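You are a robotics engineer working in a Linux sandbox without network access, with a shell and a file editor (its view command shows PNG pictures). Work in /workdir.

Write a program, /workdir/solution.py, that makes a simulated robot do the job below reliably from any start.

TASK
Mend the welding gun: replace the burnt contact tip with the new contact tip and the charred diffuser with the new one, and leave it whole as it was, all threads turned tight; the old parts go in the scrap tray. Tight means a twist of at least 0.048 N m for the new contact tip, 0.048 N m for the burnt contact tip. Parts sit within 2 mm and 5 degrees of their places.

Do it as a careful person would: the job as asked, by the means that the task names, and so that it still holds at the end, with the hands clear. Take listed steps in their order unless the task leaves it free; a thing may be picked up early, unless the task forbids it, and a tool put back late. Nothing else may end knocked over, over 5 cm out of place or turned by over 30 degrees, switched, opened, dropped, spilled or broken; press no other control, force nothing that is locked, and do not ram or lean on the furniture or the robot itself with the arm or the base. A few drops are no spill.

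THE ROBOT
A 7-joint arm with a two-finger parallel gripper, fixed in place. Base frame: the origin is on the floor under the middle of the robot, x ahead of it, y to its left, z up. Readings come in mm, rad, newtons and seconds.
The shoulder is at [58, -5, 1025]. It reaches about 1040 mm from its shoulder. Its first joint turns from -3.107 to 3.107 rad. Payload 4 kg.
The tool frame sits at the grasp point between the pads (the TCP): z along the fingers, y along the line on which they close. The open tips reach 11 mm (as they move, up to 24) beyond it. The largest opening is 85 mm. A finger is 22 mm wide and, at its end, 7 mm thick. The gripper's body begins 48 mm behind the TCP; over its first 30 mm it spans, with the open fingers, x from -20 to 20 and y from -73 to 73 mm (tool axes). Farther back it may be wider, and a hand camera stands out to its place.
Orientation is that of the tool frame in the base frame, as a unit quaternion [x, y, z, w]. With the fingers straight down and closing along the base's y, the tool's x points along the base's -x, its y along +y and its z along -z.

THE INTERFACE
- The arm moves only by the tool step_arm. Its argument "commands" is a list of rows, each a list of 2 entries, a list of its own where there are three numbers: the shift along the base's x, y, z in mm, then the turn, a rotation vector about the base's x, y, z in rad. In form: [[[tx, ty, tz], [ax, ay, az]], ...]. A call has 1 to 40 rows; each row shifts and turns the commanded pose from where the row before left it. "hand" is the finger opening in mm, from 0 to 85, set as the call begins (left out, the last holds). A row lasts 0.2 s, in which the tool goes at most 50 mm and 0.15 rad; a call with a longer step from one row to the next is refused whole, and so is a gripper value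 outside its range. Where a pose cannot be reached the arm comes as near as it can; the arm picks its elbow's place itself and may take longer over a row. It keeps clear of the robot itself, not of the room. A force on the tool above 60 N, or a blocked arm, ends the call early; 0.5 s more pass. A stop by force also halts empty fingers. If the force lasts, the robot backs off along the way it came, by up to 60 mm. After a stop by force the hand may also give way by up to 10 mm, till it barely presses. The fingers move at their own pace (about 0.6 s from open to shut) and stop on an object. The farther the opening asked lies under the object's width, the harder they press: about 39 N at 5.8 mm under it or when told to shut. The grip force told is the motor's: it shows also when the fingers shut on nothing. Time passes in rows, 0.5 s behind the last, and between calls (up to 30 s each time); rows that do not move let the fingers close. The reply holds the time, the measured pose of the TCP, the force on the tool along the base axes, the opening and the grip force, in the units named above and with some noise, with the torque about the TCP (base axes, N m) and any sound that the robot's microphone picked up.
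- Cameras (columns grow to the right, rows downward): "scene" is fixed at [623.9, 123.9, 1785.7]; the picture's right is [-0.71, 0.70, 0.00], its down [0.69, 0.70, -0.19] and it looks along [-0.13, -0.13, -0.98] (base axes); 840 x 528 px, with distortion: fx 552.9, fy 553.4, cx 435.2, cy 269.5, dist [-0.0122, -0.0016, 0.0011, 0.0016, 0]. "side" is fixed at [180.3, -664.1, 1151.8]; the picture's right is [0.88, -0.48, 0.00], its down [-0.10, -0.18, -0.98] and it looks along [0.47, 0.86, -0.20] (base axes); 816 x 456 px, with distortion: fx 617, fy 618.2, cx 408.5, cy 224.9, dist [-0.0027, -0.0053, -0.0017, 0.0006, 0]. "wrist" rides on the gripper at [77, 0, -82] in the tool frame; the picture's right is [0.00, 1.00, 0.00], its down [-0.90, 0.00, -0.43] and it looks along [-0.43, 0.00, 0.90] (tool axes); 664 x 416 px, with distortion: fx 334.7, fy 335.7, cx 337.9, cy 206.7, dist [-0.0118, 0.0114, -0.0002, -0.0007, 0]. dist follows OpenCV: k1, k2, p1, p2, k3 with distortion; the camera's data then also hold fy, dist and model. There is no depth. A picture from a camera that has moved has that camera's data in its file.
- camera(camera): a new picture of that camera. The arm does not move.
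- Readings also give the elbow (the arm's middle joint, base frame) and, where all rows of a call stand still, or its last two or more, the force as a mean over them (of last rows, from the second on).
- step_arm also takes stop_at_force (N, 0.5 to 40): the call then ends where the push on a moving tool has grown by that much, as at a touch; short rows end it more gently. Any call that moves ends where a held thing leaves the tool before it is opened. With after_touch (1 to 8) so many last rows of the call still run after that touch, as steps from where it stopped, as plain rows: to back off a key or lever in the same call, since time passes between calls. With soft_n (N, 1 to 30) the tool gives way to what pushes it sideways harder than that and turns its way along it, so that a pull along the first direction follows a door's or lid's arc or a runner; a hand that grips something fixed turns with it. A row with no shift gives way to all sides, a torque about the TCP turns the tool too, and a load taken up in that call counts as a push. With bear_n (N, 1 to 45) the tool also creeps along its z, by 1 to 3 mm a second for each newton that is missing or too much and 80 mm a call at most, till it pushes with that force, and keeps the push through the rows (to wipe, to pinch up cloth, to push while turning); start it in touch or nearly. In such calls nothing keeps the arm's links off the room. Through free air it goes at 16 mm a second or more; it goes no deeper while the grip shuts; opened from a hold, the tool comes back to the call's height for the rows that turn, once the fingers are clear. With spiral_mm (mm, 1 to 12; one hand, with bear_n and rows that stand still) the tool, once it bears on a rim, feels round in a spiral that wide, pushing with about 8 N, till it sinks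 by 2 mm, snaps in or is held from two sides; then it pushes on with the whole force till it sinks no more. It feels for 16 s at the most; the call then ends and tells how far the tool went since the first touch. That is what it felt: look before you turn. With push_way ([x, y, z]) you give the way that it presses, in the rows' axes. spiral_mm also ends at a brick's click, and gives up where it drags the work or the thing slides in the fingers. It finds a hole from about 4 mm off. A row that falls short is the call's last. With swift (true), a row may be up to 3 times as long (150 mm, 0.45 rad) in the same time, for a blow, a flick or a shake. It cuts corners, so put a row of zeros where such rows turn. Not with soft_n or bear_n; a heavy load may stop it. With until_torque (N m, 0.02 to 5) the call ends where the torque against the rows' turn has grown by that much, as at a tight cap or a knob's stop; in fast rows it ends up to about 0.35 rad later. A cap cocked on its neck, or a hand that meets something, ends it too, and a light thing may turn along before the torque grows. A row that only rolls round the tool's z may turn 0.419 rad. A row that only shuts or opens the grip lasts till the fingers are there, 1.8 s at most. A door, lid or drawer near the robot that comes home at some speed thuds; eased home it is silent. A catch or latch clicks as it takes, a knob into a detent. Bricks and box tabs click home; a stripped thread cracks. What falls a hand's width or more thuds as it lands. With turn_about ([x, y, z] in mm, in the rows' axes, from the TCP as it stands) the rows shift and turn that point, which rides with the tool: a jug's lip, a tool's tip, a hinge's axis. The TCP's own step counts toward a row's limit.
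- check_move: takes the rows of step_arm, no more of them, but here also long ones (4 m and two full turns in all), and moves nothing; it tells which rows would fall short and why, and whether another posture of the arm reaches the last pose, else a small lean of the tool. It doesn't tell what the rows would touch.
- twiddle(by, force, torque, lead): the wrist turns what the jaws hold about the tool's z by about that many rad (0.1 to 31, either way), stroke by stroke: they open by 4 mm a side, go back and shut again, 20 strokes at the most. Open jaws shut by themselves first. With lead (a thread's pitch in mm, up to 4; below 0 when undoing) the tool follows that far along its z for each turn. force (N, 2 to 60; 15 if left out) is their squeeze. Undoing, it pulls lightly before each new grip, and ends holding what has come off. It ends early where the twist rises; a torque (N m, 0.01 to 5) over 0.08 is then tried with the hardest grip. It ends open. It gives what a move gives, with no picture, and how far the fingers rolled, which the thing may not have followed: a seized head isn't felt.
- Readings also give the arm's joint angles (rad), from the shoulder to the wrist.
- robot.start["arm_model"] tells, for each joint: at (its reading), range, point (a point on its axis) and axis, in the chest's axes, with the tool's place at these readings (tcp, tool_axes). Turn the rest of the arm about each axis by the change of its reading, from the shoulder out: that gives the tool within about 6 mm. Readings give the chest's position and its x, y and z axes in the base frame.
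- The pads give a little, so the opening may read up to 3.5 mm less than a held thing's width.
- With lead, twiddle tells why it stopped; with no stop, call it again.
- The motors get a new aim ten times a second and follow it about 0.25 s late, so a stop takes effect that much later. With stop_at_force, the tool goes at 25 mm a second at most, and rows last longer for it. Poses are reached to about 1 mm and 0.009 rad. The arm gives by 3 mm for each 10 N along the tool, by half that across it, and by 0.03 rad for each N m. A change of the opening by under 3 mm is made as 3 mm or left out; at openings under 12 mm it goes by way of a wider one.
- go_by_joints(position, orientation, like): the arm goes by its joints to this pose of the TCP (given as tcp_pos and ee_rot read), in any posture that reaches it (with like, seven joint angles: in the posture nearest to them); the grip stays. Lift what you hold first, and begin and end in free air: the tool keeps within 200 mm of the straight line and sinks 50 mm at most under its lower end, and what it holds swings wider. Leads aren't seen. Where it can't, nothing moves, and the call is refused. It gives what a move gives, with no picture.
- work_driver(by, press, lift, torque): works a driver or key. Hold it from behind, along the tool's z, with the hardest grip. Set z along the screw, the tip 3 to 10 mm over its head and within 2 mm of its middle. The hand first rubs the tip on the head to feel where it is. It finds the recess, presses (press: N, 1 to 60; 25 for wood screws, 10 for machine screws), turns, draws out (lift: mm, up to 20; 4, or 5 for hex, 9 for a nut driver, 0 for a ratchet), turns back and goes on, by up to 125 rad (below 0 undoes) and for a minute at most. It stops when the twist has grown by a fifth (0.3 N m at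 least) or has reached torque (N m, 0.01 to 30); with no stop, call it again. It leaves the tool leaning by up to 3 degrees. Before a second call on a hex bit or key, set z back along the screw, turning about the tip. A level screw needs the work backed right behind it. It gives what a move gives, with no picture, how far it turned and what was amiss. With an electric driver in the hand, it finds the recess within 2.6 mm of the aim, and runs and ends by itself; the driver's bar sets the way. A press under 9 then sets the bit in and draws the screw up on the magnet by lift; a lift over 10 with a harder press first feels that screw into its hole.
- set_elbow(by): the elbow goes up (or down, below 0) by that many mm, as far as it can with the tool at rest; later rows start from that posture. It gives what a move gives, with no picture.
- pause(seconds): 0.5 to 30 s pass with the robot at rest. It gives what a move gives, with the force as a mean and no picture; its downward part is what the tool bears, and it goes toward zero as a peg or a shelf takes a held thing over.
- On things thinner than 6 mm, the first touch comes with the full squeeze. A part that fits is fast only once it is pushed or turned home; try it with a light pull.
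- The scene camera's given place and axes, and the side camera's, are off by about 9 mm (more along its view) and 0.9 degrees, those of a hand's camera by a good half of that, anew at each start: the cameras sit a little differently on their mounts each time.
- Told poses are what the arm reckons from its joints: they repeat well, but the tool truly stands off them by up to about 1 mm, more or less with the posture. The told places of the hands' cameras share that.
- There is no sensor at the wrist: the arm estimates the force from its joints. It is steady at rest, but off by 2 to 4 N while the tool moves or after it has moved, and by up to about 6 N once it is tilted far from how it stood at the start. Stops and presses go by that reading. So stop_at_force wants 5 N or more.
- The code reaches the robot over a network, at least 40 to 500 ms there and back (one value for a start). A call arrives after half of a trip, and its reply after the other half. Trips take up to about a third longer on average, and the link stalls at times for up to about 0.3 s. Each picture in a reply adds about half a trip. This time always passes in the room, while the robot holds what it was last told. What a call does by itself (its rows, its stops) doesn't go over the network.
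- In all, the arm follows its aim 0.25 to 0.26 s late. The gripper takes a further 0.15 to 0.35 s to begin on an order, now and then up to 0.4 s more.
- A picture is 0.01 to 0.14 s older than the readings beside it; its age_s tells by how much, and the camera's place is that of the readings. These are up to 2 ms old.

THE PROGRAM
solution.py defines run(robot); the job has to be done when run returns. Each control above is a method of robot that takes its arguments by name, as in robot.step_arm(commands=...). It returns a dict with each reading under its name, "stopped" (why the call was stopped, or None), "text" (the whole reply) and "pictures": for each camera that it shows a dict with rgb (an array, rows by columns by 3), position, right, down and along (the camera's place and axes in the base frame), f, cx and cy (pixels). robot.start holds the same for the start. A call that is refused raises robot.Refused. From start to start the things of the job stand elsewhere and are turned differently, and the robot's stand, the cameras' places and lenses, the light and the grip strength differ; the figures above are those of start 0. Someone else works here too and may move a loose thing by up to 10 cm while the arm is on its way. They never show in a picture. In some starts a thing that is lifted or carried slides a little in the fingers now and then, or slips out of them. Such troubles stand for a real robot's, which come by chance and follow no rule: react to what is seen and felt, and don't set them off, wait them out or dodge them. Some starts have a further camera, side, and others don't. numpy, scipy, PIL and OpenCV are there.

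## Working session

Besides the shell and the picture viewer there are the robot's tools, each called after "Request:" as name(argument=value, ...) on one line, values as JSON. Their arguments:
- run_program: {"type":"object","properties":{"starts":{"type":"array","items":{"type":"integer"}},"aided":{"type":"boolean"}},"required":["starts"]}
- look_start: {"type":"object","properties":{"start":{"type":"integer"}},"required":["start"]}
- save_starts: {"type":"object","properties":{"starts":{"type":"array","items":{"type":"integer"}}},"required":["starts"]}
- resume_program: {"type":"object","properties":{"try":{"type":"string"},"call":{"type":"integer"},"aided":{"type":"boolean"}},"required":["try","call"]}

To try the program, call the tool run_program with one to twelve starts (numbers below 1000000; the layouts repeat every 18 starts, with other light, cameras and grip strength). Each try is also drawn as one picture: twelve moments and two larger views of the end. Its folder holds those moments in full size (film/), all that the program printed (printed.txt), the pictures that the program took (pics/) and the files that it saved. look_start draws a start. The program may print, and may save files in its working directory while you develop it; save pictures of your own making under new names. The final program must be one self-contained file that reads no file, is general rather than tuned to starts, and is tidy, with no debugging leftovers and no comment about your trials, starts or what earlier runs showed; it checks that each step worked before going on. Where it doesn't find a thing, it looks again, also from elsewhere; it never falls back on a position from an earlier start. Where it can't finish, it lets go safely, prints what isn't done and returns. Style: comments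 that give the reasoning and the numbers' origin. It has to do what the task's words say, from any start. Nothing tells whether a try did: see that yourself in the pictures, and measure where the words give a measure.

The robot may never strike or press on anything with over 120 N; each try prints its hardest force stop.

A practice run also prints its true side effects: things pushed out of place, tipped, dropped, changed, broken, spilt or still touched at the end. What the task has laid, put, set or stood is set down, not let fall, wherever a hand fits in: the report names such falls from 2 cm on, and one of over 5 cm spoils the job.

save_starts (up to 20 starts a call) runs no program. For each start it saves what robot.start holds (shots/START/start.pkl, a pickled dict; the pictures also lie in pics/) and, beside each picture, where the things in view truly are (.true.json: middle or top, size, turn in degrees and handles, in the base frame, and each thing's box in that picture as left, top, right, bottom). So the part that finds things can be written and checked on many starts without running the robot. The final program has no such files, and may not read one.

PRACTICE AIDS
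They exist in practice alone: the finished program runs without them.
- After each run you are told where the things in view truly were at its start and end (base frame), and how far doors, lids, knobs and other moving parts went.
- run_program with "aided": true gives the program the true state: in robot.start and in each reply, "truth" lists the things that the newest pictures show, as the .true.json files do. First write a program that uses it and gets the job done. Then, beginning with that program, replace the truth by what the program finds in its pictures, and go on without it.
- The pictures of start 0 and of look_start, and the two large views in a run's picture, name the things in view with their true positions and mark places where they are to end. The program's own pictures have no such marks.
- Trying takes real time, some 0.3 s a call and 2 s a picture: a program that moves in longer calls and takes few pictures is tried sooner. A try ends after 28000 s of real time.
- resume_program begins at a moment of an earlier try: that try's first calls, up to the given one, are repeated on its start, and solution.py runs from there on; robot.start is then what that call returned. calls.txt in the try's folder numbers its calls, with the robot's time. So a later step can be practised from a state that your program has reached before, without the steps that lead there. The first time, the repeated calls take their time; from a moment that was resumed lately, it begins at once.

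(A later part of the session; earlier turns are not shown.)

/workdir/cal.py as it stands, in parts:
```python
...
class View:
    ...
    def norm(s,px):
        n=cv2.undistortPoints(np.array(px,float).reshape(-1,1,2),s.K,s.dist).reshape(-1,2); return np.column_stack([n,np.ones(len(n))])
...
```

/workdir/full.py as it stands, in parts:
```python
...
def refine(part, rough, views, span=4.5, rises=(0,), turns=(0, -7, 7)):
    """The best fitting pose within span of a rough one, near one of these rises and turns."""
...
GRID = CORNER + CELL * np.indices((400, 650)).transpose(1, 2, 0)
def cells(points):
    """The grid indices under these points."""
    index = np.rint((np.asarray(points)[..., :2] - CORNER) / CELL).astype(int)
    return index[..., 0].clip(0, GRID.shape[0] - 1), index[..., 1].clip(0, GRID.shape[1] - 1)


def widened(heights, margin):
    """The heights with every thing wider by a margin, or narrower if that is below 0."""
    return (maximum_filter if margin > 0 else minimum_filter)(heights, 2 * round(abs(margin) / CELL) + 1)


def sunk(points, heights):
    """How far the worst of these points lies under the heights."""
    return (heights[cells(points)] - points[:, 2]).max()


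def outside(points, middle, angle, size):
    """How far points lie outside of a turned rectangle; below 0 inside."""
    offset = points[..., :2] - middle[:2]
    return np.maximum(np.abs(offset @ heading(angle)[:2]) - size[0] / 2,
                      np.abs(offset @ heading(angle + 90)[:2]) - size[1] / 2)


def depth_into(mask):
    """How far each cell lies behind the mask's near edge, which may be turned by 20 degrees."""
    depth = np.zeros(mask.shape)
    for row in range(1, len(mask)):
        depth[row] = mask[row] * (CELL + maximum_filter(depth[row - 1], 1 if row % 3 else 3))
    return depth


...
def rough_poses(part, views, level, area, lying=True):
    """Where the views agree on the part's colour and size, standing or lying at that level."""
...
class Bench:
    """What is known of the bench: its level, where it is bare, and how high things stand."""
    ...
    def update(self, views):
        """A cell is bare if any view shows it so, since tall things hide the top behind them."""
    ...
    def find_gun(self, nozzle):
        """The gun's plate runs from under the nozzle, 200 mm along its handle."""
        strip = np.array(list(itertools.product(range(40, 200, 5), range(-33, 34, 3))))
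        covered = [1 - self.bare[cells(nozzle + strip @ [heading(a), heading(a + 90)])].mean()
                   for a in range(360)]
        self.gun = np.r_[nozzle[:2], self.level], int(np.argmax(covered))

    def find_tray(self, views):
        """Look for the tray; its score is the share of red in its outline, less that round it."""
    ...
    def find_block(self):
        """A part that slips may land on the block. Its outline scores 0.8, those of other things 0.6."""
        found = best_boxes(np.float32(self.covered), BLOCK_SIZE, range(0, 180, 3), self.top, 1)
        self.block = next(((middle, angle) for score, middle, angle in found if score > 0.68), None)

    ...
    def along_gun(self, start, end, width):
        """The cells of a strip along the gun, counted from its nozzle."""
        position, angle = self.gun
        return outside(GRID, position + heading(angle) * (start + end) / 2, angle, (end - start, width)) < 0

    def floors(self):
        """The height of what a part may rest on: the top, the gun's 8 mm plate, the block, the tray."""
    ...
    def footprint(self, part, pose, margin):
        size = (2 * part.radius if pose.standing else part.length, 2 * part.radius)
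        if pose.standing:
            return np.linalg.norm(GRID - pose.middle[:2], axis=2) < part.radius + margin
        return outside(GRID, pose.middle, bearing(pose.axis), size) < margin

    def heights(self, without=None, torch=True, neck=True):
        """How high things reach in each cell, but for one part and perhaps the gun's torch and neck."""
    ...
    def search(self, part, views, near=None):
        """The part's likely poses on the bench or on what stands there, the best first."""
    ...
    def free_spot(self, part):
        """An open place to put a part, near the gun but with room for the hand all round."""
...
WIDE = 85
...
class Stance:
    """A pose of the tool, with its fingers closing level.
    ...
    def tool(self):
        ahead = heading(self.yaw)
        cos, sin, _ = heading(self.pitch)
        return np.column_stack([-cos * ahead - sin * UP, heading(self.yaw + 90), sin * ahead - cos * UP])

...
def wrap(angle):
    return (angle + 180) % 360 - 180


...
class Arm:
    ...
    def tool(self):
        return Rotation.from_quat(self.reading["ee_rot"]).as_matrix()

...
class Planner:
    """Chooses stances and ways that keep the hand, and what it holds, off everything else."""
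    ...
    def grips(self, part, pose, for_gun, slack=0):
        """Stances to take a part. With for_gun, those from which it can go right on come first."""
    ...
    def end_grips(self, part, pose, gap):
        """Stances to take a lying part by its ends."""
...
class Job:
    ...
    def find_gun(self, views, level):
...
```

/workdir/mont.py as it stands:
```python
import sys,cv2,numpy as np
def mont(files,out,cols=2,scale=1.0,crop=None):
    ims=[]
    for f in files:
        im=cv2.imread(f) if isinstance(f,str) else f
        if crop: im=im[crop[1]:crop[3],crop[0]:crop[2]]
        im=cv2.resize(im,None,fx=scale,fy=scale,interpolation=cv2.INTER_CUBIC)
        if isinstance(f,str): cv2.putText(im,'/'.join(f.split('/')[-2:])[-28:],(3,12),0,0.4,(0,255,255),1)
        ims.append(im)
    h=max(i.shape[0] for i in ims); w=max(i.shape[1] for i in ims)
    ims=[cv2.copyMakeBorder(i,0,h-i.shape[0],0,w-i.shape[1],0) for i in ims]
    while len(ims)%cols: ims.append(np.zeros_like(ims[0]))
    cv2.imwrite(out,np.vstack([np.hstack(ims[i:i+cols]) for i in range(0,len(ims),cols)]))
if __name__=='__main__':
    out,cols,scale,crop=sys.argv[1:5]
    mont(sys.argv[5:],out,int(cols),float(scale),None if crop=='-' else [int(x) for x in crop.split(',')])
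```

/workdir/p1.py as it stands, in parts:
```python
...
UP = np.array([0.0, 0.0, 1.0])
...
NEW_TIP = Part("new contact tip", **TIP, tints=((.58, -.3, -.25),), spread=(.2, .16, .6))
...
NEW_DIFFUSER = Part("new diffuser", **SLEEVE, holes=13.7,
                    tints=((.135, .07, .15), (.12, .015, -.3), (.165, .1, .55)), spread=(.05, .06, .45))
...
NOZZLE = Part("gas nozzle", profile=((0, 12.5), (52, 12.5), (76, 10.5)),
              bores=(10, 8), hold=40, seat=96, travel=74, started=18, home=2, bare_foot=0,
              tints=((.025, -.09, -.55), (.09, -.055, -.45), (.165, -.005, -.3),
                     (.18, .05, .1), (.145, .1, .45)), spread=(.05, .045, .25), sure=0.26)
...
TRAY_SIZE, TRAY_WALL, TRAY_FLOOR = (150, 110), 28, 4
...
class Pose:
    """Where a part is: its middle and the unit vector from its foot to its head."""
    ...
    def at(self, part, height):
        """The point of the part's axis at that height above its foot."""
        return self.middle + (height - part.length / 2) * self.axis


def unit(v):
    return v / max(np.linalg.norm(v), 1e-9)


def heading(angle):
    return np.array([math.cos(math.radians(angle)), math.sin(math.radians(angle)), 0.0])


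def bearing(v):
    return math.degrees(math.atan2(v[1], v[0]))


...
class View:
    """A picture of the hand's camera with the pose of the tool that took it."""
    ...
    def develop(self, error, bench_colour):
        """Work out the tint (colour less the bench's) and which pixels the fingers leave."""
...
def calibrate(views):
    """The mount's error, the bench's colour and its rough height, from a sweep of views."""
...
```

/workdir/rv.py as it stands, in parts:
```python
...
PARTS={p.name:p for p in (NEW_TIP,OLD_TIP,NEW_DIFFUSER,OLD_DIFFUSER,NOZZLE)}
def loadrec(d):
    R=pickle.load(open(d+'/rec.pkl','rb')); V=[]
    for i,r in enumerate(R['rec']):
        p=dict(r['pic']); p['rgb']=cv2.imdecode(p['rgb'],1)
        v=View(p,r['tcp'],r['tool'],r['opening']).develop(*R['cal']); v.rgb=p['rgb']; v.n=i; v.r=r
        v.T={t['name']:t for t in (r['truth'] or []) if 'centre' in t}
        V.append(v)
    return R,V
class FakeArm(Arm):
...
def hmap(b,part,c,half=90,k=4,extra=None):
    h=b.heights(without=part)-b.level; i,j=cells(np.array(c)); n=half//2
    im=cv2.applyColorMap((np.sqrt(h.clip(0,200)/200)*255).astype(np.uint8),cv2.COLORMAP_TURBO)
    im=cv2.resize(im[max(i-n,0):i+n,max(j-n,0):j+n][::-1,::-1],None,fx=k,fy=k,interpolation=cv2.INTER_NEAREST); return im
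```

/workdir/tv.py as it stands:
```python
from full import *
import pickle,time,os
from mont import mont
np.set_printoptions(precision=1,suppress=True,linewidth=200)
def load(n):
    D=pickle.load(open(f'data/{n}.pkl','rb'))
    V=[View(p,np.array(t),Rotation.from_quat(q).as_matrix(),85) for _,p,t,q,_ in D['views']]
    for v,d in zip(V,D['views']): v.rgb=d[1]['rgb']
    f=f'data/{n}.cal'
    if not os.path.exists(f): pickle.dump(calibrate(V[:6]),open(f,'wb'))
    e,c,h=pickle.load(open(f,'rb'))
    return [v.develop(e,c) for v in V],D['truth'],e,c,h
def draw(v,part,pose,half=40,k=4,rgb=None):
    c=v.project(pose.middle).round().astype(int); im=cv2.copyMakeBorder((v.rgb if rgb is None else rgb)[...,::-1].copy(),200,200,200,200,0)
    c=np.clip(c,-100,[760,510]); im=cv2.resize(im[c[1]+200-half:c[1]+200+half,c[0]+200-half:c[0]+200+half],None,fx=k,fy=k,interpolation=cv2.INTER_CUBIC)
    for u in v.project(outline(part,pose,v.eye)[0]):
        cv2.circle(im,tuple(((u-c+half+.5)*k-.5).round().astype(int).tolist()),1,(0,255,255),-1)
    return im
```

```bash
cd /workdir && cat rv.py dev.py xb.py xd.py ed.py; cat runs/033_start1014/printed.txt; cat runs/033_start1017/printed.txt
```

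```text
from full import *
import pickle,time,os,glob
from mont import mont
from tv import draw
np.set_printoptions(precision=2,suppress=True,linewidth=200)
PARTS={p.name:p for p in (NEW_TIP,OLD_TIP,NEW_DIFFUSER,OLD_DIFFUSER,NOZZLE)}
def loadrec(d):
    R=pickle.load(open(d+'/rec.pkl','rb')); V=[]
    for i,r in enumerate(R['rec']):
        p=dict(r['pic']); p['rgb']=cv2.imdecode(p['rgb'],1)
        v=View(p,r['tcp'],r['tool'],r['opening']).develop(*R['cal']); v.rgb=p['rgb']; v.n=i; v.r=r
        v.T={t['name']:t for t in (r['truth'] or []) if 'centre' in t}
        V.append(v)
    return R,V
class FakeArm(Arm):
    def __init__(s,v,yaw=180):
        s.shoulder=np.array([60,0,1024.8]); s.part=s.held=None; s.meant_yaw=yaw
        s.reading={'tcp_pos':v.tcp,'ee_rot':Rotation.from_matrix(v.tool).as_quat(),'gripper_width':v.opening,'joint angles':[0]*7}
def hmap(b,part,c,half=90,k=4,extra=None):
    h=b.heights(without=part)-b.level; i,j=cells(np.array(c)); n=half//2
    im=cv2.applyColorMap((np.sqrt(h.clip(0,200)/200)*255).astype(np.uint8),cv2.COLORMAP_TURBO)
    im=cv2.resize(im[max(i-n,0):i+n,max(j-n,0):j+n][::-1,::-1],None,fx=k,fy=k,interpolation=cv2.INTER_NEAREST); return im


# ======================= development harness (not part of the final program)
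import pickle, time, traceback
np.set_printoptions(precision=1, suppress=True, linewidth=200)
REC = []; T = {}; _run = run; _LOG = open('log.txt', 'w'); NOTE = []
def log(*a):
    print(*a, file=_LOG, flush=True)
def _extra(rep):
    skip=('stops so far','t:','tcp_pos','ee_rot','force:','torque:','gripper_width','grip_force','joint angles','elbow','chest','joints allow','mean force')
    return ' | '.join(l for l in rep['text'].split('\n') if not l.startswith(skip))
class Spy:
    def __init__(s, r): s.r = r; s.start = r.start; s.Refused = r.Refused; s.n = 0; s.t = 0; s.low = 1e9
    def __getattr__(s, name):
        def f(**kw):
            rep = getattr(s.r, name)(**kw); s.n += 1
            for t in rep.get('truth', []):
                if 'centre' in t: T[t['name']] = t
            if name == 'camera':
                s.pic = rep['pictures']['wrist']; s.truth = rep.get('truth')
            elif name == 'check_move':
                if 'fall short' in rep['text']: log('      check:', rep['text'][:150])
            else:
                s.t = rep['t']; e = _extra(rep); s.low = min(s.low, rep['elbow'][2])
                if e or name != 'step_arm' or 'bear_n' in kw:
                    log('   #%d %.0fs %s' % (s.n, s.t, name), {k: v for k, v in kw.items() if k not in ('commands', 'push_way', 'like', 'orientation')}, rep['tcp_pos'], 'F', rep['force'], 'w', rep['gripper_width'], e.replace('the force on the tool changed by as much as was asked; the commanded pose now lies on the row\'s line, as far along as the tool got','touch').replace('; the commanded pose is now the measured one','')[:260])
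            return rep
        return f
def _err(part, pose):
    t = T.get(part.name)
    return '' if t is None else ' err %s tilt %s' % (pose.middle - t['centre'], t['tilt'])
def _wrap(owner, name, after=None, before=None):
    f = owner[name] if isinstance(owner, dict) else getattr(owner, name)
    def g(*a, **k):
        if before: before(*a, **k)
        r = f(*a, **k)
        if after: after(r, *a, **k)
        return r
    if isinstance(owner, dict): owner[name] = g
    else: setattr(owner, name, g)
def _view(v, arm):
    v.n = len(REC); p = dict(SPY.pic); p['rgb'] = cv2.imencode('.png', p['rgb'])[1]
    REC.append(dict(pic=p, tcp=v.tcp, tool=v.tool, opening=v.opening, truth=SPY.truth, call=SPY.n, part=arm.part and arm.part.name, held=arm.held and (arm.held.middle, arm.held.axis)))
LOG = []
_wrap(Arm, 'view', _view)
def _search(r, b, part, views, near=None):
    log('   search', part.name, [v.n for v in views], [(p.middle.round().tolist(), 'S%d' % p.axis[2] if p.standing else 'L%.0f' % bearing(p.axis), round(p.score, 2)) for p in r[:3]].__repr__().replace('np.float64',''), 'holes %.2f/%.2f' % (hole_depth(part, r[0], views), hole_depth(part, Pose(r[0].middle, -r[0].axis), views)) if r and part.holes else '')
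    LOG.append(('search', part.name, [v.n for v in views], near, b.level, b.gun, b.tray, [(p.middle, p.axis, p.score) for p in r]))
_wrap(Bench, 'search', _search)
def _refine(r, part, rough, views, span=4.5, rises=(0,), turns=0):
    if span in (1.5, 3, 4.5):
        log('   refine', part.name, [v.n for v in views], r.middle, 'd', r.middle - rough.middle, '%.2f' % r.score, _err(part, r))
        LOG.append(('refine', part.name, [v.n for v in views], (rough.middle, rough.axis), span, rises, (r.middle, r.axis, r.score)))
_wrap(globals(), 'refine', _refine)
def _hand(r, part, exp, v):
    log('   in hand', part.name, v.n, 'exp', exp.middle, '%.1f' % lean(exp), 'got', r.middle, '%.1f %.2f' % (lean(r), r.score), 'true', (T[part.name]['centre'] - v.tcp) @ v.tool if part.name in T else '', T.get(part.name, {}).get('tilt', ''))
    LOG.append(('hand', part.name, v.n, (exp.middle, exp.axis), (r.middle, r.axis, r.score)))
_wrap(globals(), 'fit_in_hand', _hand)
_wrap(Job, 'inspect', lambda r, j, part, rough, **k: log('  inspect', part.name, '->', r and (r.middle, '%.2f' % r.score, _err(part, r))))
_wrap(Arm, 'grip', lambda r, a, part, pose: log('  grip', part.name, a.position, 'yaw %.0f pitch %.0f w %.1f f %.0f' % (a.stance.yaw, a.stance.pitch, a.opening, a.reading['grip_force']), a.held.middle, '%.0f' % lean(a.held)))
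_wrap(Job, 'carry', lambda r, j, *a, **k: log('  carry ->', r and (r.position, round(r.yaw), round(r.pitch)), np.round(j.arm.reading['joint angles'], 1)))
for _n in ('survey', 'take', 'park', 'put_in_tray', 'put_on', 'screw_tight', 'press_home', 'lost', 'pull_clear', 'remove', 'install', 'withdraw', 'look_over'):
    _wrap(Job, _n, before=lambda j, *a, _n=_n, **k: log('%s #%d %.0fs' % (_n.upper() if _n in ('lost','look_over') else _n, SPY.n, SPY.t), *[x.name for x in a if isinstance(x, Part)]))
_init = Job.__init__
def _jinit(s, r):
    global JOB
    _init(s, r); JOB = s
Job.__init__ = _jinit
def run(robot):
    global SPY
    SPY = Spy(robot); t0 = time.process_time()
    try:
        _run(SPY)
    finally:
        b = JOB.bench
        pickle.dump(dict(rec=REC, log=LOG, cal=JOB.calibration, bench=b and (b.level, b.gun, b.tray)), open('rec.pkl', 'wb'))
        t = open('log.txt').read()
        print('cpu %.0f elbow %.0f' % (time.process_time() - t0, SPY.low), {k: t.count(k) for k in ('LOST', 'LOOK_OVER', 'left the tool', '-> None', 'check:', 'take #', 'snap', 'thud', 'crack', 'blocked') if t.count(k)})

# practice only: leave parts on or by the block, to exercise the recovery
import random
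RNG = random.Random(); DONE = set()
def _stray(name):
    f = getattr(Job, name)
    def g(job):
        part = job.arm.part
        if not DONE: RNG.seed(int(SPY.start['pictures']['wrist']['rgb'].astype(int).sum()))
        if part in DONE or part is NOZZLE: return f(job)
        DONE.add(part)
        m, a = job.bench.block; on = part is NEW_TIP or RNG.random() < .5
        spot = np.r_[m, job.bench.level] + (heading(a) * RNG.choice([-40, -36, 36, 40]) + 14 * UP if on else
                                            heading(a) * RNG.uniform(-40, 40) + heading(a + 90) * RNG.choice([-1, 1]) * (24 + part.radius))
        job.put_down(spot); log('  DROPPED', part.name, spot)
        raise Slip
    setattr(Job, name, g)
_stray('put_on'); _stray('put_in_tray')

# practice only: let parts fall out of the fingers on their way, to exercise the recovery
import random
_follow = Arm.follow; _go = Planner.go; ARMED = {}; RNG = random.Random(); P_DROP = 0.7; IN_GO = [False]
def _goo(s, *a, **k):
    IN_GO[0] = True
    try: return _go(s, *a, **k)
    finally: IN_GO[0] = False
Planner.go = _goo
def _drop(arm, way):
    if not ARMED:
        RNG.seed(int(SPY.start['pictures']['wrist']['rgb'].astype(int).sum()))
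        for p in (NOZZLE, OLD_TIP, OLD_DIFFUSER, NEW_TIP, NEW_DIFFUSER): ARMED[p] = RNG.random() < P_DROP
    part = arm.part
    if part and IN_GO[0] and ARMED[part] and len(way) > 6 and (part is not NOZZLE or RNG.random() < .6):
        ARMED[part] = False
        k = RNG.randrange(3, len(way) - 1)
        _follow(arm, way[:k]); arm.part = arm.held = None
        log('  DROPPED', part.name, arm.position)
        arm.call('step_arm', commands=[STILL] * 2 + arm.rows(way[k:k + 1]), hand=finger_gap(part) + 6)
        raise Slip
    _follow(arm, way)
Arm.follow = _drop
def sub(f,pairs):
    s=open(f).read()
    for a,b in pairs:
        assert s.count(a)==1,(f,a,s.count(a))
        s=s.replace(a,b)
    open(f,'w').write(s)
Stopped: the hand can't get at the gas nozzle. Not done: press the nozzle home; see that the old parts are in the tray.
Stopped: the hand can't get at the new contact tip. Not done: screw in the new tip; press the nozzle home; see that the old parts are in the tray.
```

```bash
cd /workdir && ls runs/033_start1014/pics | tail -12; ls runs/033_start1017/pics | tail -12; cat mont.py; tail -30 runs/033_start1014/calls.txt | cut -c1-220; echo; tail -30 runs/033_start1017/calls.txt | cut -c1-220; cat runs/033_start1014/pics/$(ls runs/033_start1014/pics | grep json | tail -1)
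```

```text
273_wrist.json
273_wrist.png
276_wrist.json
276_wrist.png
279_wrist.json
279_wrist.png
283_wrist.json
283_wrist.png
290_wrist.json
290_wrist.png
294_wrist.json
294_wrist.png
206_wrist.json
206_wrist.png
210_wrist.json
210_wrist.png
215_wrist.json
215_wrist.png
219_wrist.json
219_wrist.png
226_wrist.json
226_wrist.png
230_wrist.json
230_wrist.png
import sys,cv2,numpy as np
def mont(files,out,cols=2,scale=1.0,crop=None):
    ims=[]
    for f in files:
        im=cv2.imread(f) if isinstance(f,str) else f
        if crop: im=im[crop[1]:crop[3],crop[0]:crop[2]]
        im=cv2.resize(im,None,fx=scale,fy=scale,interpolation=cv2.INTER_CUBIC)
        if isinstance(f,str): cv2.putText(im,'/'.join(f.split('/')[-2:])[-28:],(3,12),0,0.4,(0,255,255),1)
        ims.append(im)
    h=max(i.shape[0] for i in ims); w=max(i.shape[1] for i in ims)
    ims=[cv2.copyMakeBorder(i,0,h-i.shape[0],0,w-i.shape[1],0) for i in ims]
    while len(ims)%cols: ims.append(np.zeros_like(ims[0]))
    cv2.imwrite(out,np.vstack([np.hstack(ims[i:i+cols]) for i in range(0,len(ims),cols)]))
if __name__=='__main__':
    out,cols,scale,crop=sys.argv[1:5]
    mont(sys.argv[5:],out,int(cols),float(scale),None if crop=='-' else [int(x) for x in crop.split(',')])
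233 683.7 s step_arm
234 683.9 s camera
235 684.2 s check_move
236 688.1 s step_arm
237 688.3 s camera
238 688.7 s check_move
239 693.0 s step_arm
240 693.1 s camera
241 693.5 s check_move
242 696.8 s step_arm
243 697.0 s camera
244 711.9 s check_move
245 716.8 s step_arm
246 717.0 s camera
247 717.4 s check_move
248 723.2 s step_arm
249 724.7 s step_arm
250 724.9 s camera
251 727.3 s check_move
252 731.8 s step_arm
253 735.7 s go_by_joints
254 736.0 s check_move
255 740.5 s step_arm
256 740.8 s camera
257 741.2 s check_move
258 746.9 s step_arm
259 748.4 s step_arm
260 748.6 s camera
261 751.3 s check_move
262 755.8 s step_arm

175 428.3 s step_arm
176 430.9 s pause
177 431.1 s check_move
178 434.4 s step_arm
179 436.0 s step_arm
180 436.0 s camera
181 436.3 s check_move
182 441.8 s step_arm
183 444.8 s step_arm
184 444.9 s camera
185 447.1 s check_move
186 452.7 s step_arm
187 454.6 s step_arm
188 454.7 s camera
189 454.9 s check_move
190 460.5 s step_arm
191 463.2 s step_arm
192 463.3 s camera
193 466.7 s check_move
194 470.2 s step_arm
195 474.4 s go_by_joints
196 474.5 s check_move
197 478.7 s step_arm
198 478.8 s camera
199 479.2 s check_move
200 484.8 s step_arm
201 487.3 s step_arm
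202 487.4 s camera
203 490.6 s check_move
204 494.2 s step_arm
{"position": [602.9, -159.5, 870.7], "right": [-0.5024, 0.8646, 0.0001], "down": [0.5505, 0.3198, 0.7712], "along": [0.6667, 0.3875, -0.6366], "f": 334.7, "cx": 337.9, "cy": 206.7, "fy": 335.7, "dist": [-0.0118, 0.0114, -0.0002, -0.0007, 0], "model": "radial", "age_s": 0.023}
```

```bash
cd /workdir && python -c "
from mont import mont
import glob
a=sorted(glob.glob('runs/033_start1014/pics/*_wrist.png'))[-2:]
b=sorted(glob.glob('runs/033_start1017/pics/*_wrist.png'))[-2:]
mont(a+b,'v/f.png',2,1.0)
"; echo ok
```

```text
ok
```

View /workdir/v/f.png

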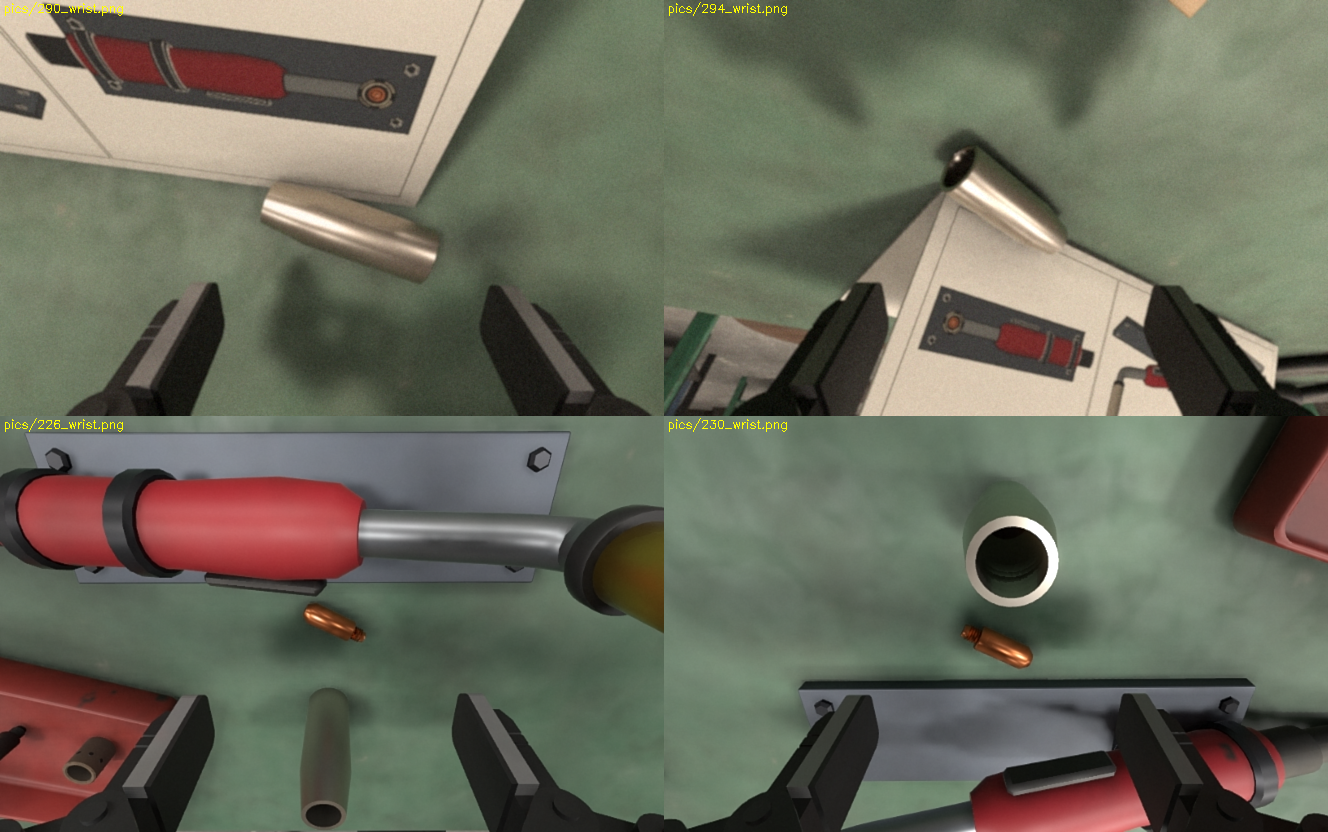

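```bash
cd /workdir && cat > ul.py <<'E'
from rv import *
import json
def loadpics(d):
    R,V0=None,None
    r=pickle.load(open('runs/032_start132/rec.pkl','rb'))['rec'][0]
    p=r['pic']; M=r['tool'].T@np.column_stack([p['right'],p['down'],p['along']])
    V=[]
    for f in sorted(glob.glob(d+'/pics/*_wrist.json')):
        p=json.load(open(f)); p['rgb']=cv2.imread(f[:-4]+'png')[...,::-1].copy()
        A=np.column_stack([p['right'],p['down'],p['along']]); tool=Rotation.from_matrix(A@np.linalg.inv(M)).as_matrix()
        v=View(p,np.array(p['position'])-tool@View.LENS_AT,tool,85.); v.rgb=p['rgb']; v.f=f[-14:-11]; V.append(v)
    return V
def rebuild(d):
    V=loadpics(d)
    if V[0].f=='000': V=V[1:]
    err,col,level=calibrate(V[:6])
    for v in V: v.develop(err,col)
    b=Bench(V[:6],level)
    n=max([refine(NOZZLE,r,V[:6],span=21,rises=(-3,0,3)) for r in rough_poses(NOZZLE,V[:6],level+96,b.top,lying=False)],key=lambda p:p.score)
    b.find_gun(n.middle); b.find_tray(V[:6]); b.find_block()
    n=refine(NOZZLE,n,V[6:9],rises=np.arange(-4.5,5,1.5)); b.level=n.at(NOZZLE,0)[2]-96; b.find_gun(n.middle)
    return b,V
if __name__=='__main__':
    for d in ('runs/033_start1014','runs/033_start1017'):
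        b,V=rebuild(d); print(d,b.level,b.gun,b.tray,[ (v.f,v.tcp.round().tolist()) for v in V[-14:]])
E
python ul.py
```

```text
runs/033_start1014 740.06905506366 (array([579.54,  49.21, 740.07]), 90) (array([444.  , 172.  , 740.93]), 110) [('232', [483.0, -53.0, 838.0]), ('236', [483.0, -52.0, 858.0]), ('253', [532.0, -8.0, 833.0]), ('257', [545.0, -12.0, 833.0]), ('260', [500.0, -120.0, 1090.0]), ('263', [499.0, 100.0, 1090.0]), ('266', [560.0, -61.0, 1090.0]), ('269', [541.0, 239.0, 1090.0]), ('273', [481.0, 328.0, 1090.0]), ('276', [499.0, 100.0, 1089.0]), ('279', [704.0, -91.0, 806.0]), ('283', [699.0, -108.0, 830.0]), ('290', [699.0, -90.0, 807.0]), ('294', [693.0, -107.0, 829.0])]
runs/033_start1017 740.1920141893479 (array([629.42,  49.51, 740.19]), 89) (array([486.  , 310.  , 739.58]), 75) [('154', [479.0, -42.0, 812.0]), ('159', [477.0, -41.0, 805.0]), ('166', [630.0, 49.0, 926.0]), ('179', [629.0, 49.0, 928.0]), ('182', [629.0, 49.0, 929.0]), ('185', [603.0, -33.0, 806.0]), ('189', [602.0, -33.0, 806.0]), ('193', [603.0, -33.0, 795.0]), ('206', [545.0, 80.0, 835.0]), ('210', [545.0, 80.0, 835.0]), ('215', [571.0, 122.0, 831.0]), ('219', [572.0, 122.0, 807.0]), ('226', [572.0, 122.0, 831.0]), ('230', [571.0, 122.0, 806.0])]
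```

```bash
cd /workdir && cat > a34.py <<'E'
from ul import *
import pickle
out={}
b,V=rebuild('runs/033_start1014')
T=V[-10:-4]; b.update(T); b.covered=~b.bare
b.parts[NOZZLE]=Pose(np.array([724,-89,752.5]),heading(90)); b.update(V[-2:])
p=b.search(NOZZLE,V[-2:],near=np.array([724,-89,752.]))[0]; b.parts[NOZZLE]=p; print(p,bearing(p.axis))
out[1014]=(b,NOZZLE,p,V[-1].tcp,V[-1].tool)
ims=[hmap(b,NOZZLE,p.middle)]
b,V=rebuild('runs/033_start1017')
b.parts[NOZZLE]=Pose(np.array([512,127,778.]),UP,.5)
b.parts[NEW_TIP]=Pose(np.array([572,122,746.]),heading(90)); b.update(V[-2:])
p=b.search(NEW_TIP,V[-2:],near=np.array([572,122,746.]))[0]; b.parts[NEW_TIP]=p; print(p,bearing(p.axis))
out[1017]=(b,NEW_TIP,p,V[-1].tcp,V[-1].tool)
ims.append(hmap(b,NEW_TIP,p.middle))
for (b,part,p,_,_),im in zip(out.values(),ims):
    for h in (0,part.length):
        d=(p.at(part,h)-p.middle)[:2]*2; cv2.circle(im,(int(180-d[1]),int(180-d[0])),int(part.radius*2),(255,255,255),1)
mont(ims,'v/f.png',2,1.5)
pickle.dump(out,open('stuck.pkl','wb'))
E
python a34.py
```

```text
Pose(middle=array([724.02, -89.32, 752.57]), axis=array([0.32, 0.95, 0.  ]), score=np.float64(0.30011573875411895)) 71.17797587893298
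Pose(middle=array([571.86, 122.05, 746.19]), axis=array([0.46, 0.89, 0.  ]), score=np.float64(0.4529542893794874)) 62.68010319368314
```

View /workdir/v/f.png

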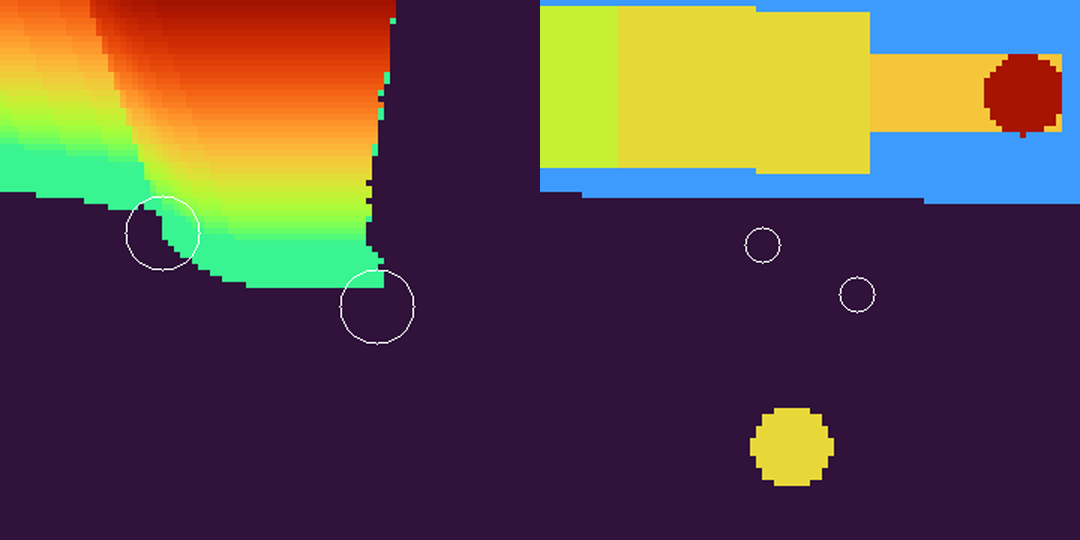

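```bash
cd /workdir && nproc; cat moved.py | head -30; python moved.py 2>/dev/null | tail -15; python - <<'E'
import json
for t in json.load(open('shots/6/pics/000_scene.true.json')): print(t)
E
ls runs | awk -F_ '{print $1}' | uniq -c | tail -8
```

```text
2
import pickle,glob,sys,numpy as np,os
for d in [d for pat in sys.argv[1:] for d in sorted(glob.glob('runs/%s_*'%pat))]:
    if not os.path.exists(d+'/rec.pkl'): continue
    R=pickle.load(open(d+'/rec.pkl','rb')); last={}; first={}
    for r in R['rec']:
        for t in r['truth'] or []:
            if 'centre' not in t: continue
            n=t['name']; c=np.array(t['centre'],float)
            if n in last and np.linalg.norm(c-last[n][0])>8 and r['part']!=n and last[n][2]!=n and abs(c[2]-last[n][0][2])<6:
                print(d[5:],n,'calls',last[n][1],r['call'],last[n][0],c,'hand',r['tcp'].round())
            last[n]=(c,r['call'],r['part'])
time_s
things
      8 026
      7 027
      9 028
     10 029
     12 030
     12 031
      5 032
     12 033
```

```bash
cd /workdir && python moved.py 028 029 030 031 | grep -v "tip\|diffuser\|nozzle" | tail; echo; python moved.py 028 029 030 031 | awk '{print $2,$3}' | sort | uniq -c; python - <<'E'
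import json
for t in json.load(open('shots/6/pics/000_scene.true.json'))['things']: print(t)
E
grep -c LOST runs/0{26,28,29,30,31}*/log.txt | grep -v ":0"
```

```text
      2 charred diffuser
      1 gas nozzle
     10 new contact
      3 new diffuser
{'name': 'new diffuser', 'centre': [640.0, -186.0, 751.0], 'size': [19.0, 19.0, 22.0], 'yaw': 20.0, 'tilt': 0, 'foot_top_z': [740.0, 762.0], 'box': [597, 263, 613, 280]}
{'name': 'new contact tip', 'centre': [678.0, -111.0, 746.0], 'size': [12.0, 12.0, 36.0], 'yaw': -70.0, 'tilt': 90, 'foot_top_z': [740.0, 752.0], 'box': [551, 235, 574, 244]}
{'name': 'gas nozzle', 'centre': [580.0, 50.0, 874.0], 'size': [25.0, 25.0, 76.0], 'yaw': -90.0, 'tilt': 0, 'foot_top_z': [836.0, 912.0], 'box': [441, 218, 461, 255]}
{'name': 'burnt contact tip', 'centre': [580.0, 50.0, 892.0], 'size': [12.0, 12.0, 36.0], 'yaw': -90.0, 'tilt': 0, 'foot_top_z': [874.0, 910.0], 'box': [447, 222, 456, 230]}
{'name': 'scrap tray', 'top': [446.0, 172.0, 744.0], 'size': [140.0, 100.0], 'yaw': -70.0}
runs/026_start36/log.txt:5
runs/026_start37/log.txt:4
runs/026_start38/log.txt:9
runs/026_start39/log.txt:3
runs/026_start40/log.txt:4
runs/026_start41/log.txt:2
runs/026_start42/log.txt:2
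runs/026_start45/log.txt:1
runs/028_start19/log.txt:2
runs/029_start30/log.txt:1
runs/029_start35/log.txt:1
runs/030_start100/log.txt:1
runs/030_start105/log.txt:1
runs/030_start107/log.txt:1
runs/030_start30/log.txt:4
runs/031_start111/log.txt:1
runs/031_start115/log.txt:1
runs/031_start119/log.txt:1
runs/031_start125/log.txt:1
```

```bash
cd /workdir && cat > mc0.py <<'E'
# maps of all layouts, and plausible landing places
from rv import *
import random
B={}
for d in sorted(glob.glob('runs/03[01]_start*'))+sorted(glob.glob('runs/02[89]_start*')):
    k=int(d.split('start')[1])%18
    if k in B: continue
    R,V=loadrec(d); b=Bench(V[:6],R['bench'][0]); b.gun=R['bench'][1]; b.find_tray(V[:6]); b.find_block()
    if not b.tray: b.tray=R['bench'][2]
    T=V[0].T
    for v in V[:6]: T.update(v.T)
    loose={}
    for p in (NEW_TIP,NEW_DIFFUSER):
        s=b.search(p,V[:6])[:1]
        if s: loose[p.name]=(s[0].middle,s[0].axis)
    B[k]=dict(level=b.level,gun=b.gun,tray=b.tray,block=b.block,bare=b.bare,top=b.top,covered=b.covered,loose=loose,run=d)
    print(k,d,b.gun,flush=True)
pickle.dump(B,open('maps.pkl','wb'))
E
time python mc0.py | wc -l
cat > mc1.py <<'E'
from rv import *
import random
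B=pickle.load(open('maps.pkl','rb'))
def bench(k,part):
    m=B[k]; b=Bench.__new__(Bench); b.level,b.gun,b.tray,b.block=m['level'],m['gun'],m['tray'],m['block']
    b.bare,b.top,b.covered=m['bare'].copy(),m['top'],m['covered'].copy(); b.parts={}
    for n,(c,a) in m['loose'].items(): b.parts[PARTS[n]]=Pose(c,a,.5)
    gone={NOZZLE:[NEW_TIP,NEW_DIFFUSER],NEW_TIP:[NEW_TIP,NEW_DIFFUSER],NEW_DIFFUSER:[NEW_DIFFUSER]}.get(part,[])
    spot=b.free_spot(NOZZLE)
    for p in gone:
        if p in b.parts:
            f=b.footprint(p,b.parts.pop(p),12)&(b.floors()==0); b.bare|=f; b.covered&=~f
    if part is not NOZZLE: b.parts[NOZZLE]=Pose(spot+38*UP,UP,.5)
    return b
def true_map(b):
    h=b.floors(); cov=b.covered&(h==0)&(GRID[...,0]>np.percentile(GRID[b.top,0],2))
    H=b.heights(torch=False,neck=False)-b.level
    wide=widened(widened(cov,-30),40)&cov
    H[wide]=(1.9*(depth_into(wide)-1))[wide]
    H[b.along_gun(52,212,56)&~b.along_gun(52,212,38)&(H>8)]=24     # the handle overhangs
    H[b.along_gun(-13,13,26)]=84
    H[~b.top]=300
    return H
def under(part,pose):
    hs=np.linspace(0,part.length,int(part.length//2)+1); rs=np.interp(hs,*zip(*part.profile)); a=np.radians(np.linspace(-90,90,9))
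    side=np.cross(pose.axis,UP)
    return (pose.at(part,hs[:,None,None])+rs[:,None,None]*(np.sin(a)[:,None]*side-np.cos(a)[:,None]*UP)).reshape(-1,3)
def sample_pose(b,part,H,F,rng):
    while True:
        xy=b.gun[0][:2]+rng.normal(0,1,2)*110+[10,-30]
        fl=F[cells(xy)]; pose=Pose(np.r_[xy,b.level+fl+part.radius],heading(rng.uniform(0,360)))
        ok=lambda p: sunk(under(part,p),H+b.level)<0.3 and F[cells(p.middle)]==fl
        if not ok(pose): continue
        d=np.cross(pose.axis,UP)*rng.choice([-1,1]); touch=False
        for _ in range(int(rng.exponential(50))):
            q=Pose(pose.middle+d,pose.axis)
            if not ok(q): touch=True; break
            pose=q
        if touch and rng.random()<.6:
            for _ in range(40):
                for e in (0,1):
                    ends=[pose.at(part,0),pose.at(part,part.length)]; ends[e]=ends[e]+d
                    q=Pose((ends[0]+ends[1])/2,unit(ends[1]-ends[0]))
                    if ok(q): pose=q
        return pose,touch
if __name__=='__main__':
    rng=np.random.default_rng(0); S=[]
    for k in sorted(B):
        for part in (NOZZLE,NEW_TIP,NEW_DIFFUSER):
            b=bench(k,part); H=true_map(b); F=b.floors()
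            for i in range(14):
                p,t=sample_pose(b,part,H,F,rng); S.append((k,part.name,p.middle,p.axis,t))
    pickle.dump(S,open('samples.pkl','wb')); print(len(S),np.mean([s[4] for s in S]))
E
time python mc1.py
```

```text
18
756 0.28703703703703703
real	6m58.427s
user	7m0.855s
sys	0m4.226s

real	0m12.269s
user	0m9.591s
sys	0m2.844s
```

```bash
cd /workdir && cat > mc2.py <<'E'
from mc1 import *
import sys,collections
from multiprocessing import Pool
S=pickle.load(open('samples.pkl','rb'))
class V0: tcp=np.array([500,100,900.]); tool=Stance(tcp,180).tool; opening=85
@functools.cache
def base(k,name): return bench(k,PARTS[name])
def setup(i):
    import copy
    k,name,m,a,t=S[i]; part=PARTS[name]; b=copy.deepcopy(base(k,name)); pose=Pose(m,a,.5); b.parts[part]=pose
    b.bare&=~b.footprint(part,pose,2)
    return b,part,pose,Planner(FakeArm(V0),b)
def where(b,pose):
    o=pose.middle-b.gun[0]; al,si=o@heading(b.gun[1]),o@heading(b.gun[1]+90)
    s='along %.0f side %.0f z %.0f ang %.0f'%(al,si,o[2],wrap(2*(bearing(pose.axis)-b.gun[1]))/2)
    if NOZZLE in b.parts and b.parts[NOZZLE] is not pose: s+=' noz %.0f'%np.linalg.norm((b.parts[NOZZLE].middle-pose.middle)[:2])
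    return s+' tray %.0f'%outside(pose.middle,*b.tray,TRAY_SIZE)
def one(i):
    b,part,pose,pl=setup(i)
    if pl.grips(part,pose,True): return i,'side'
    if pl.end_grips(part,pose,min(part.length+14,WIDE)): return i,'end'
    if pl.grips(part,pose,True,4): return i,'feel'
    return i,'none'
if __name__=='__main__':
    ids=range(len(S)) if len(sys.argv)<2 else [i for i,r in pickle.load(open(sys.argv[1],'rb')) if r!='side']
    with Pool(2) as P: R=P.map(one,ids,8)
    pickle.dump(R,open('mc_last.pkl','wb'))
    print(sorted(collections.Counter((S[i][1],r) for i,r in R).items()))
    for i,r in R:
        if r=='none': b,part,pose,_=setup(i); print(i,S[i][0],part.name,pose.middle.round(),where(b,pose))
E
export OMP_NUM_THREADS=1 OPENBLAS_NUM_THREADS=1; time timeout 560 python mc2.py; cp mc_last.pkl mc_base.pkl
```

```text
[(('gas nozzle', 'end'), 37), (('gas nozzle', 'feel'), 2), (('gas nozzle', 'none'), 6), (('gas nozzle', 'side'), 207), (('new contact tip', 'end'), 26), (('new contact tip', 'feel'), 9), (('new contact tip', 'none'), 27), (('new contact tip', 'side'), 190), (('new diffuser', 'end'), 47), (('new diffuser', 'feel'), 5), (('new diffuser', 'none'), 14), (('new diffuser', 'side'), 186)]
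26 0 new contact tip [673. 127. 753.] along 27 side 6 z 14 ang -44 noz 158 tray 111
57 1 new contact tip [794. 109. 746.] along -40 side -164 z 6 ang -34 noz 285 tray 222
59 1 new contact tip [643. 172. 754.] along 23 side -13 z 14 ang 46 noz 163 tray 120
69 1 new contact tip [676. 223. 746.] along 73 side -46 z 6 ang -18 noz 222 tray 126
70 1 new diffuser [651.  23. 750.] along -126 side -21 z 10 ang -52 noz 148 tray 268
123 2 new diffuser [495. 142. 758.] along 42 side 35 z 18 ang -15 noz 140 tray 141
144 3 new contact tip [759. 352. 746.] along 155 side -73 z 6 ang 19 noz 307 tray 165
146 3 new contact tip [802.  75. 746.] along -120 side -126 z 6 ang 9 noz 226 tray 341
147 3 new contact tip [793. 130. 746.] along -66 side -115 z 6 ang 24 noz 217 tray 306
164 3 new diffuser [764. 205. 750.] along 9 side -84 z 10 ang 45 noz 212 tray 243
181 4 gas nozzle [756. 227. 753.] along 30 side -74 z 12 ang -82 tray 218
191 4 new contact tip [813. 159. 746.] along -37 side -134 z 6 ang 10 noz 275 tray 302
201 4 new diffuser [682. 227. 758.] along 26 side -0 z 18 ang 68 noz 127 tray 193
202 4 new diffuser [732. 272. 750.] along 74 side -50 z 10 ang -69 noz 165 tray 168
229 5 new contact tip [815.  57. 747.] along -140 side -188 z 6 ang 2 noz 352 tray 314
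243 5 new diffuser [814.  33. 750.] along -164 side -187 z 10 ang 31 noz 360 tray 319
246 5 new diffuser [617.   5. 750.] along -196 side 9 z 10 ang 25 noz 226 tray 365
275 6 new contact tip [535.  49. 746.] along -1 side 45 z 6 ang -22 noz 107 tray 73
295 7 gas nozzle [ 814. -149.  753.] along -199 side -284 z 12 ang 40 tray 439
314 7 new contact tip [442. 198. 746.] along 148 side 88 z 6 ang -30 noz 241 tray 12
321 7 new contact tip [ 833. -152.  746.] along -202 side -304 z 6 ang -19 noz 424 tray 459
361 8 new contact tip [724.  31. 746.] along -218 side -143 z 6 ang -6 noz 234 tray 275
375 8 new diffuser [687. 250. 749.] along 1 side -107 z 10 ang 8 noz 252 tray 165
395 9 new contact tip [ 743. -103.  747.] along -151 side -116 z 6 ang -27 noz 325 tray 300
404 9 new contact tip [833. 183. 747.] along 136 side -201 z 6 ang 2 noz 326 tray 313
407 9 new diffuser [780.  30. 750.] along -17 side -150 z 10 ang 27 noz 284 tray 301
413 9 new diffuser [905. 332. 750.] along 287 side -270 z 10 ang 31 noz 444 tray 344
425 10 gas nozzle [767. 140. 753.] along -9 side -86 z 12 ang -45 tray 229
428 10 gas nozzle [809. 292. 753.] along 144 side -126 z 12 ang 11 tray 170
435 10 new contact tip [826. -55. 746.] along -202 side -149 z 6 ang -14 noz 367 tray 432
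442 10 new contact tip [738. 348. 746.] along 199 side -54 z 6 ang -43 noz 257 tray 122
444 10 new contact tip [806. -32. 746.] along -180 side -129 z 6 ang 56 noz 337 tray 404
447 10 new contact tip [710. 195. 754.] along 45 side -28 z 14 ang -83 noz 166 tray 158
527 12 new contact tip [724. 261. 746.] along 112 side -42 z 6 ang 4 noz 255 tray 129
565 13 new contact tip [807.  81. 746.] along 34 side -175 z 6 ang 35 noz 310 tray 329
574 13 new diffuser [809.  17. 750.] along -30 side -179 z 10 ang 34 noz 294 tray 354
580 13 new diffuser [681.  70. 750.] along 21 side -51 z 10 ang -52 noz 193 tray 216
606 14 new contact tip [705. 139. 747.] along 90 side -122 z 6 ang -2 noz 276 tray 195
621 14 new diffuser [ 571. -140.  751.] along -190 side 7 z 10 ang -31 noz 233 tray 238
645 15 new contact tip [782. 180. 748.] along 30 side -202 z 6 ang -29 noz 325 tray 218
683 16 gas nozzle [560. 186. 760.] along 36 side 20 z 20 ang 76 tray 166
692 16 new contact tip [627. 167. 745.] along 17 side -47 z 6 ang -24 noz 186 tray 220
722 17 gas nozzle [886. 265. 752.] along 122 side -201 z 12 ang 43 tray 256
728 17 new contact tip [835. -33. 745.] along -177 side -160 z 6 ang -26 noz 365 tray 336
731 17 new contact tip [624. 159. 745.] along 7 side 58 z 6 ang 22 noz 83 tray 126
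733 17 new contact tip [728. 162. 745.] along 13 side -46 z 6 ang 22 noz 183 tray 133
752 17 new diffuser [609. 137. 749.] along -16 side 72 z 10 ang 14 noz 82 tray 147
real	2m8.676s
user	2m30.009s
sys	1m41.921s
```

```bash
cd /workdir && cat > mc3.py <<'E'
from mc2 import *
R=[i for i,r in pickle.load(open(sys.argv[1],'rb')) if r=='none']
ims=[]
for i in R[:48]:
    b,part,p,_=setup(i); im=hmap(b,part,p.middle,half=80,k=2)
    q=[p.at(part,h)+s*part.radius*np.cross(p.axis,UP)-p.middle for h,s in ((0,1),(part.length,1),(part.length,-1),(0,-1))]
    cv2.polylines(im,[np.int32([[80-d[1],80-d[0]] for d in q])],True,(255,255,255),1); cv2.putText(im,str(i),(2,12),0,.45,(255,255,255),1)
    ims.append(cv2.copyMakeBorder(im,1,1,1,1,0,value=(255,255,255)))
mont(ims,'v/f.png',8,1)
E
python mc3.py mc_base.pkl; echo done
```

```text
done
```

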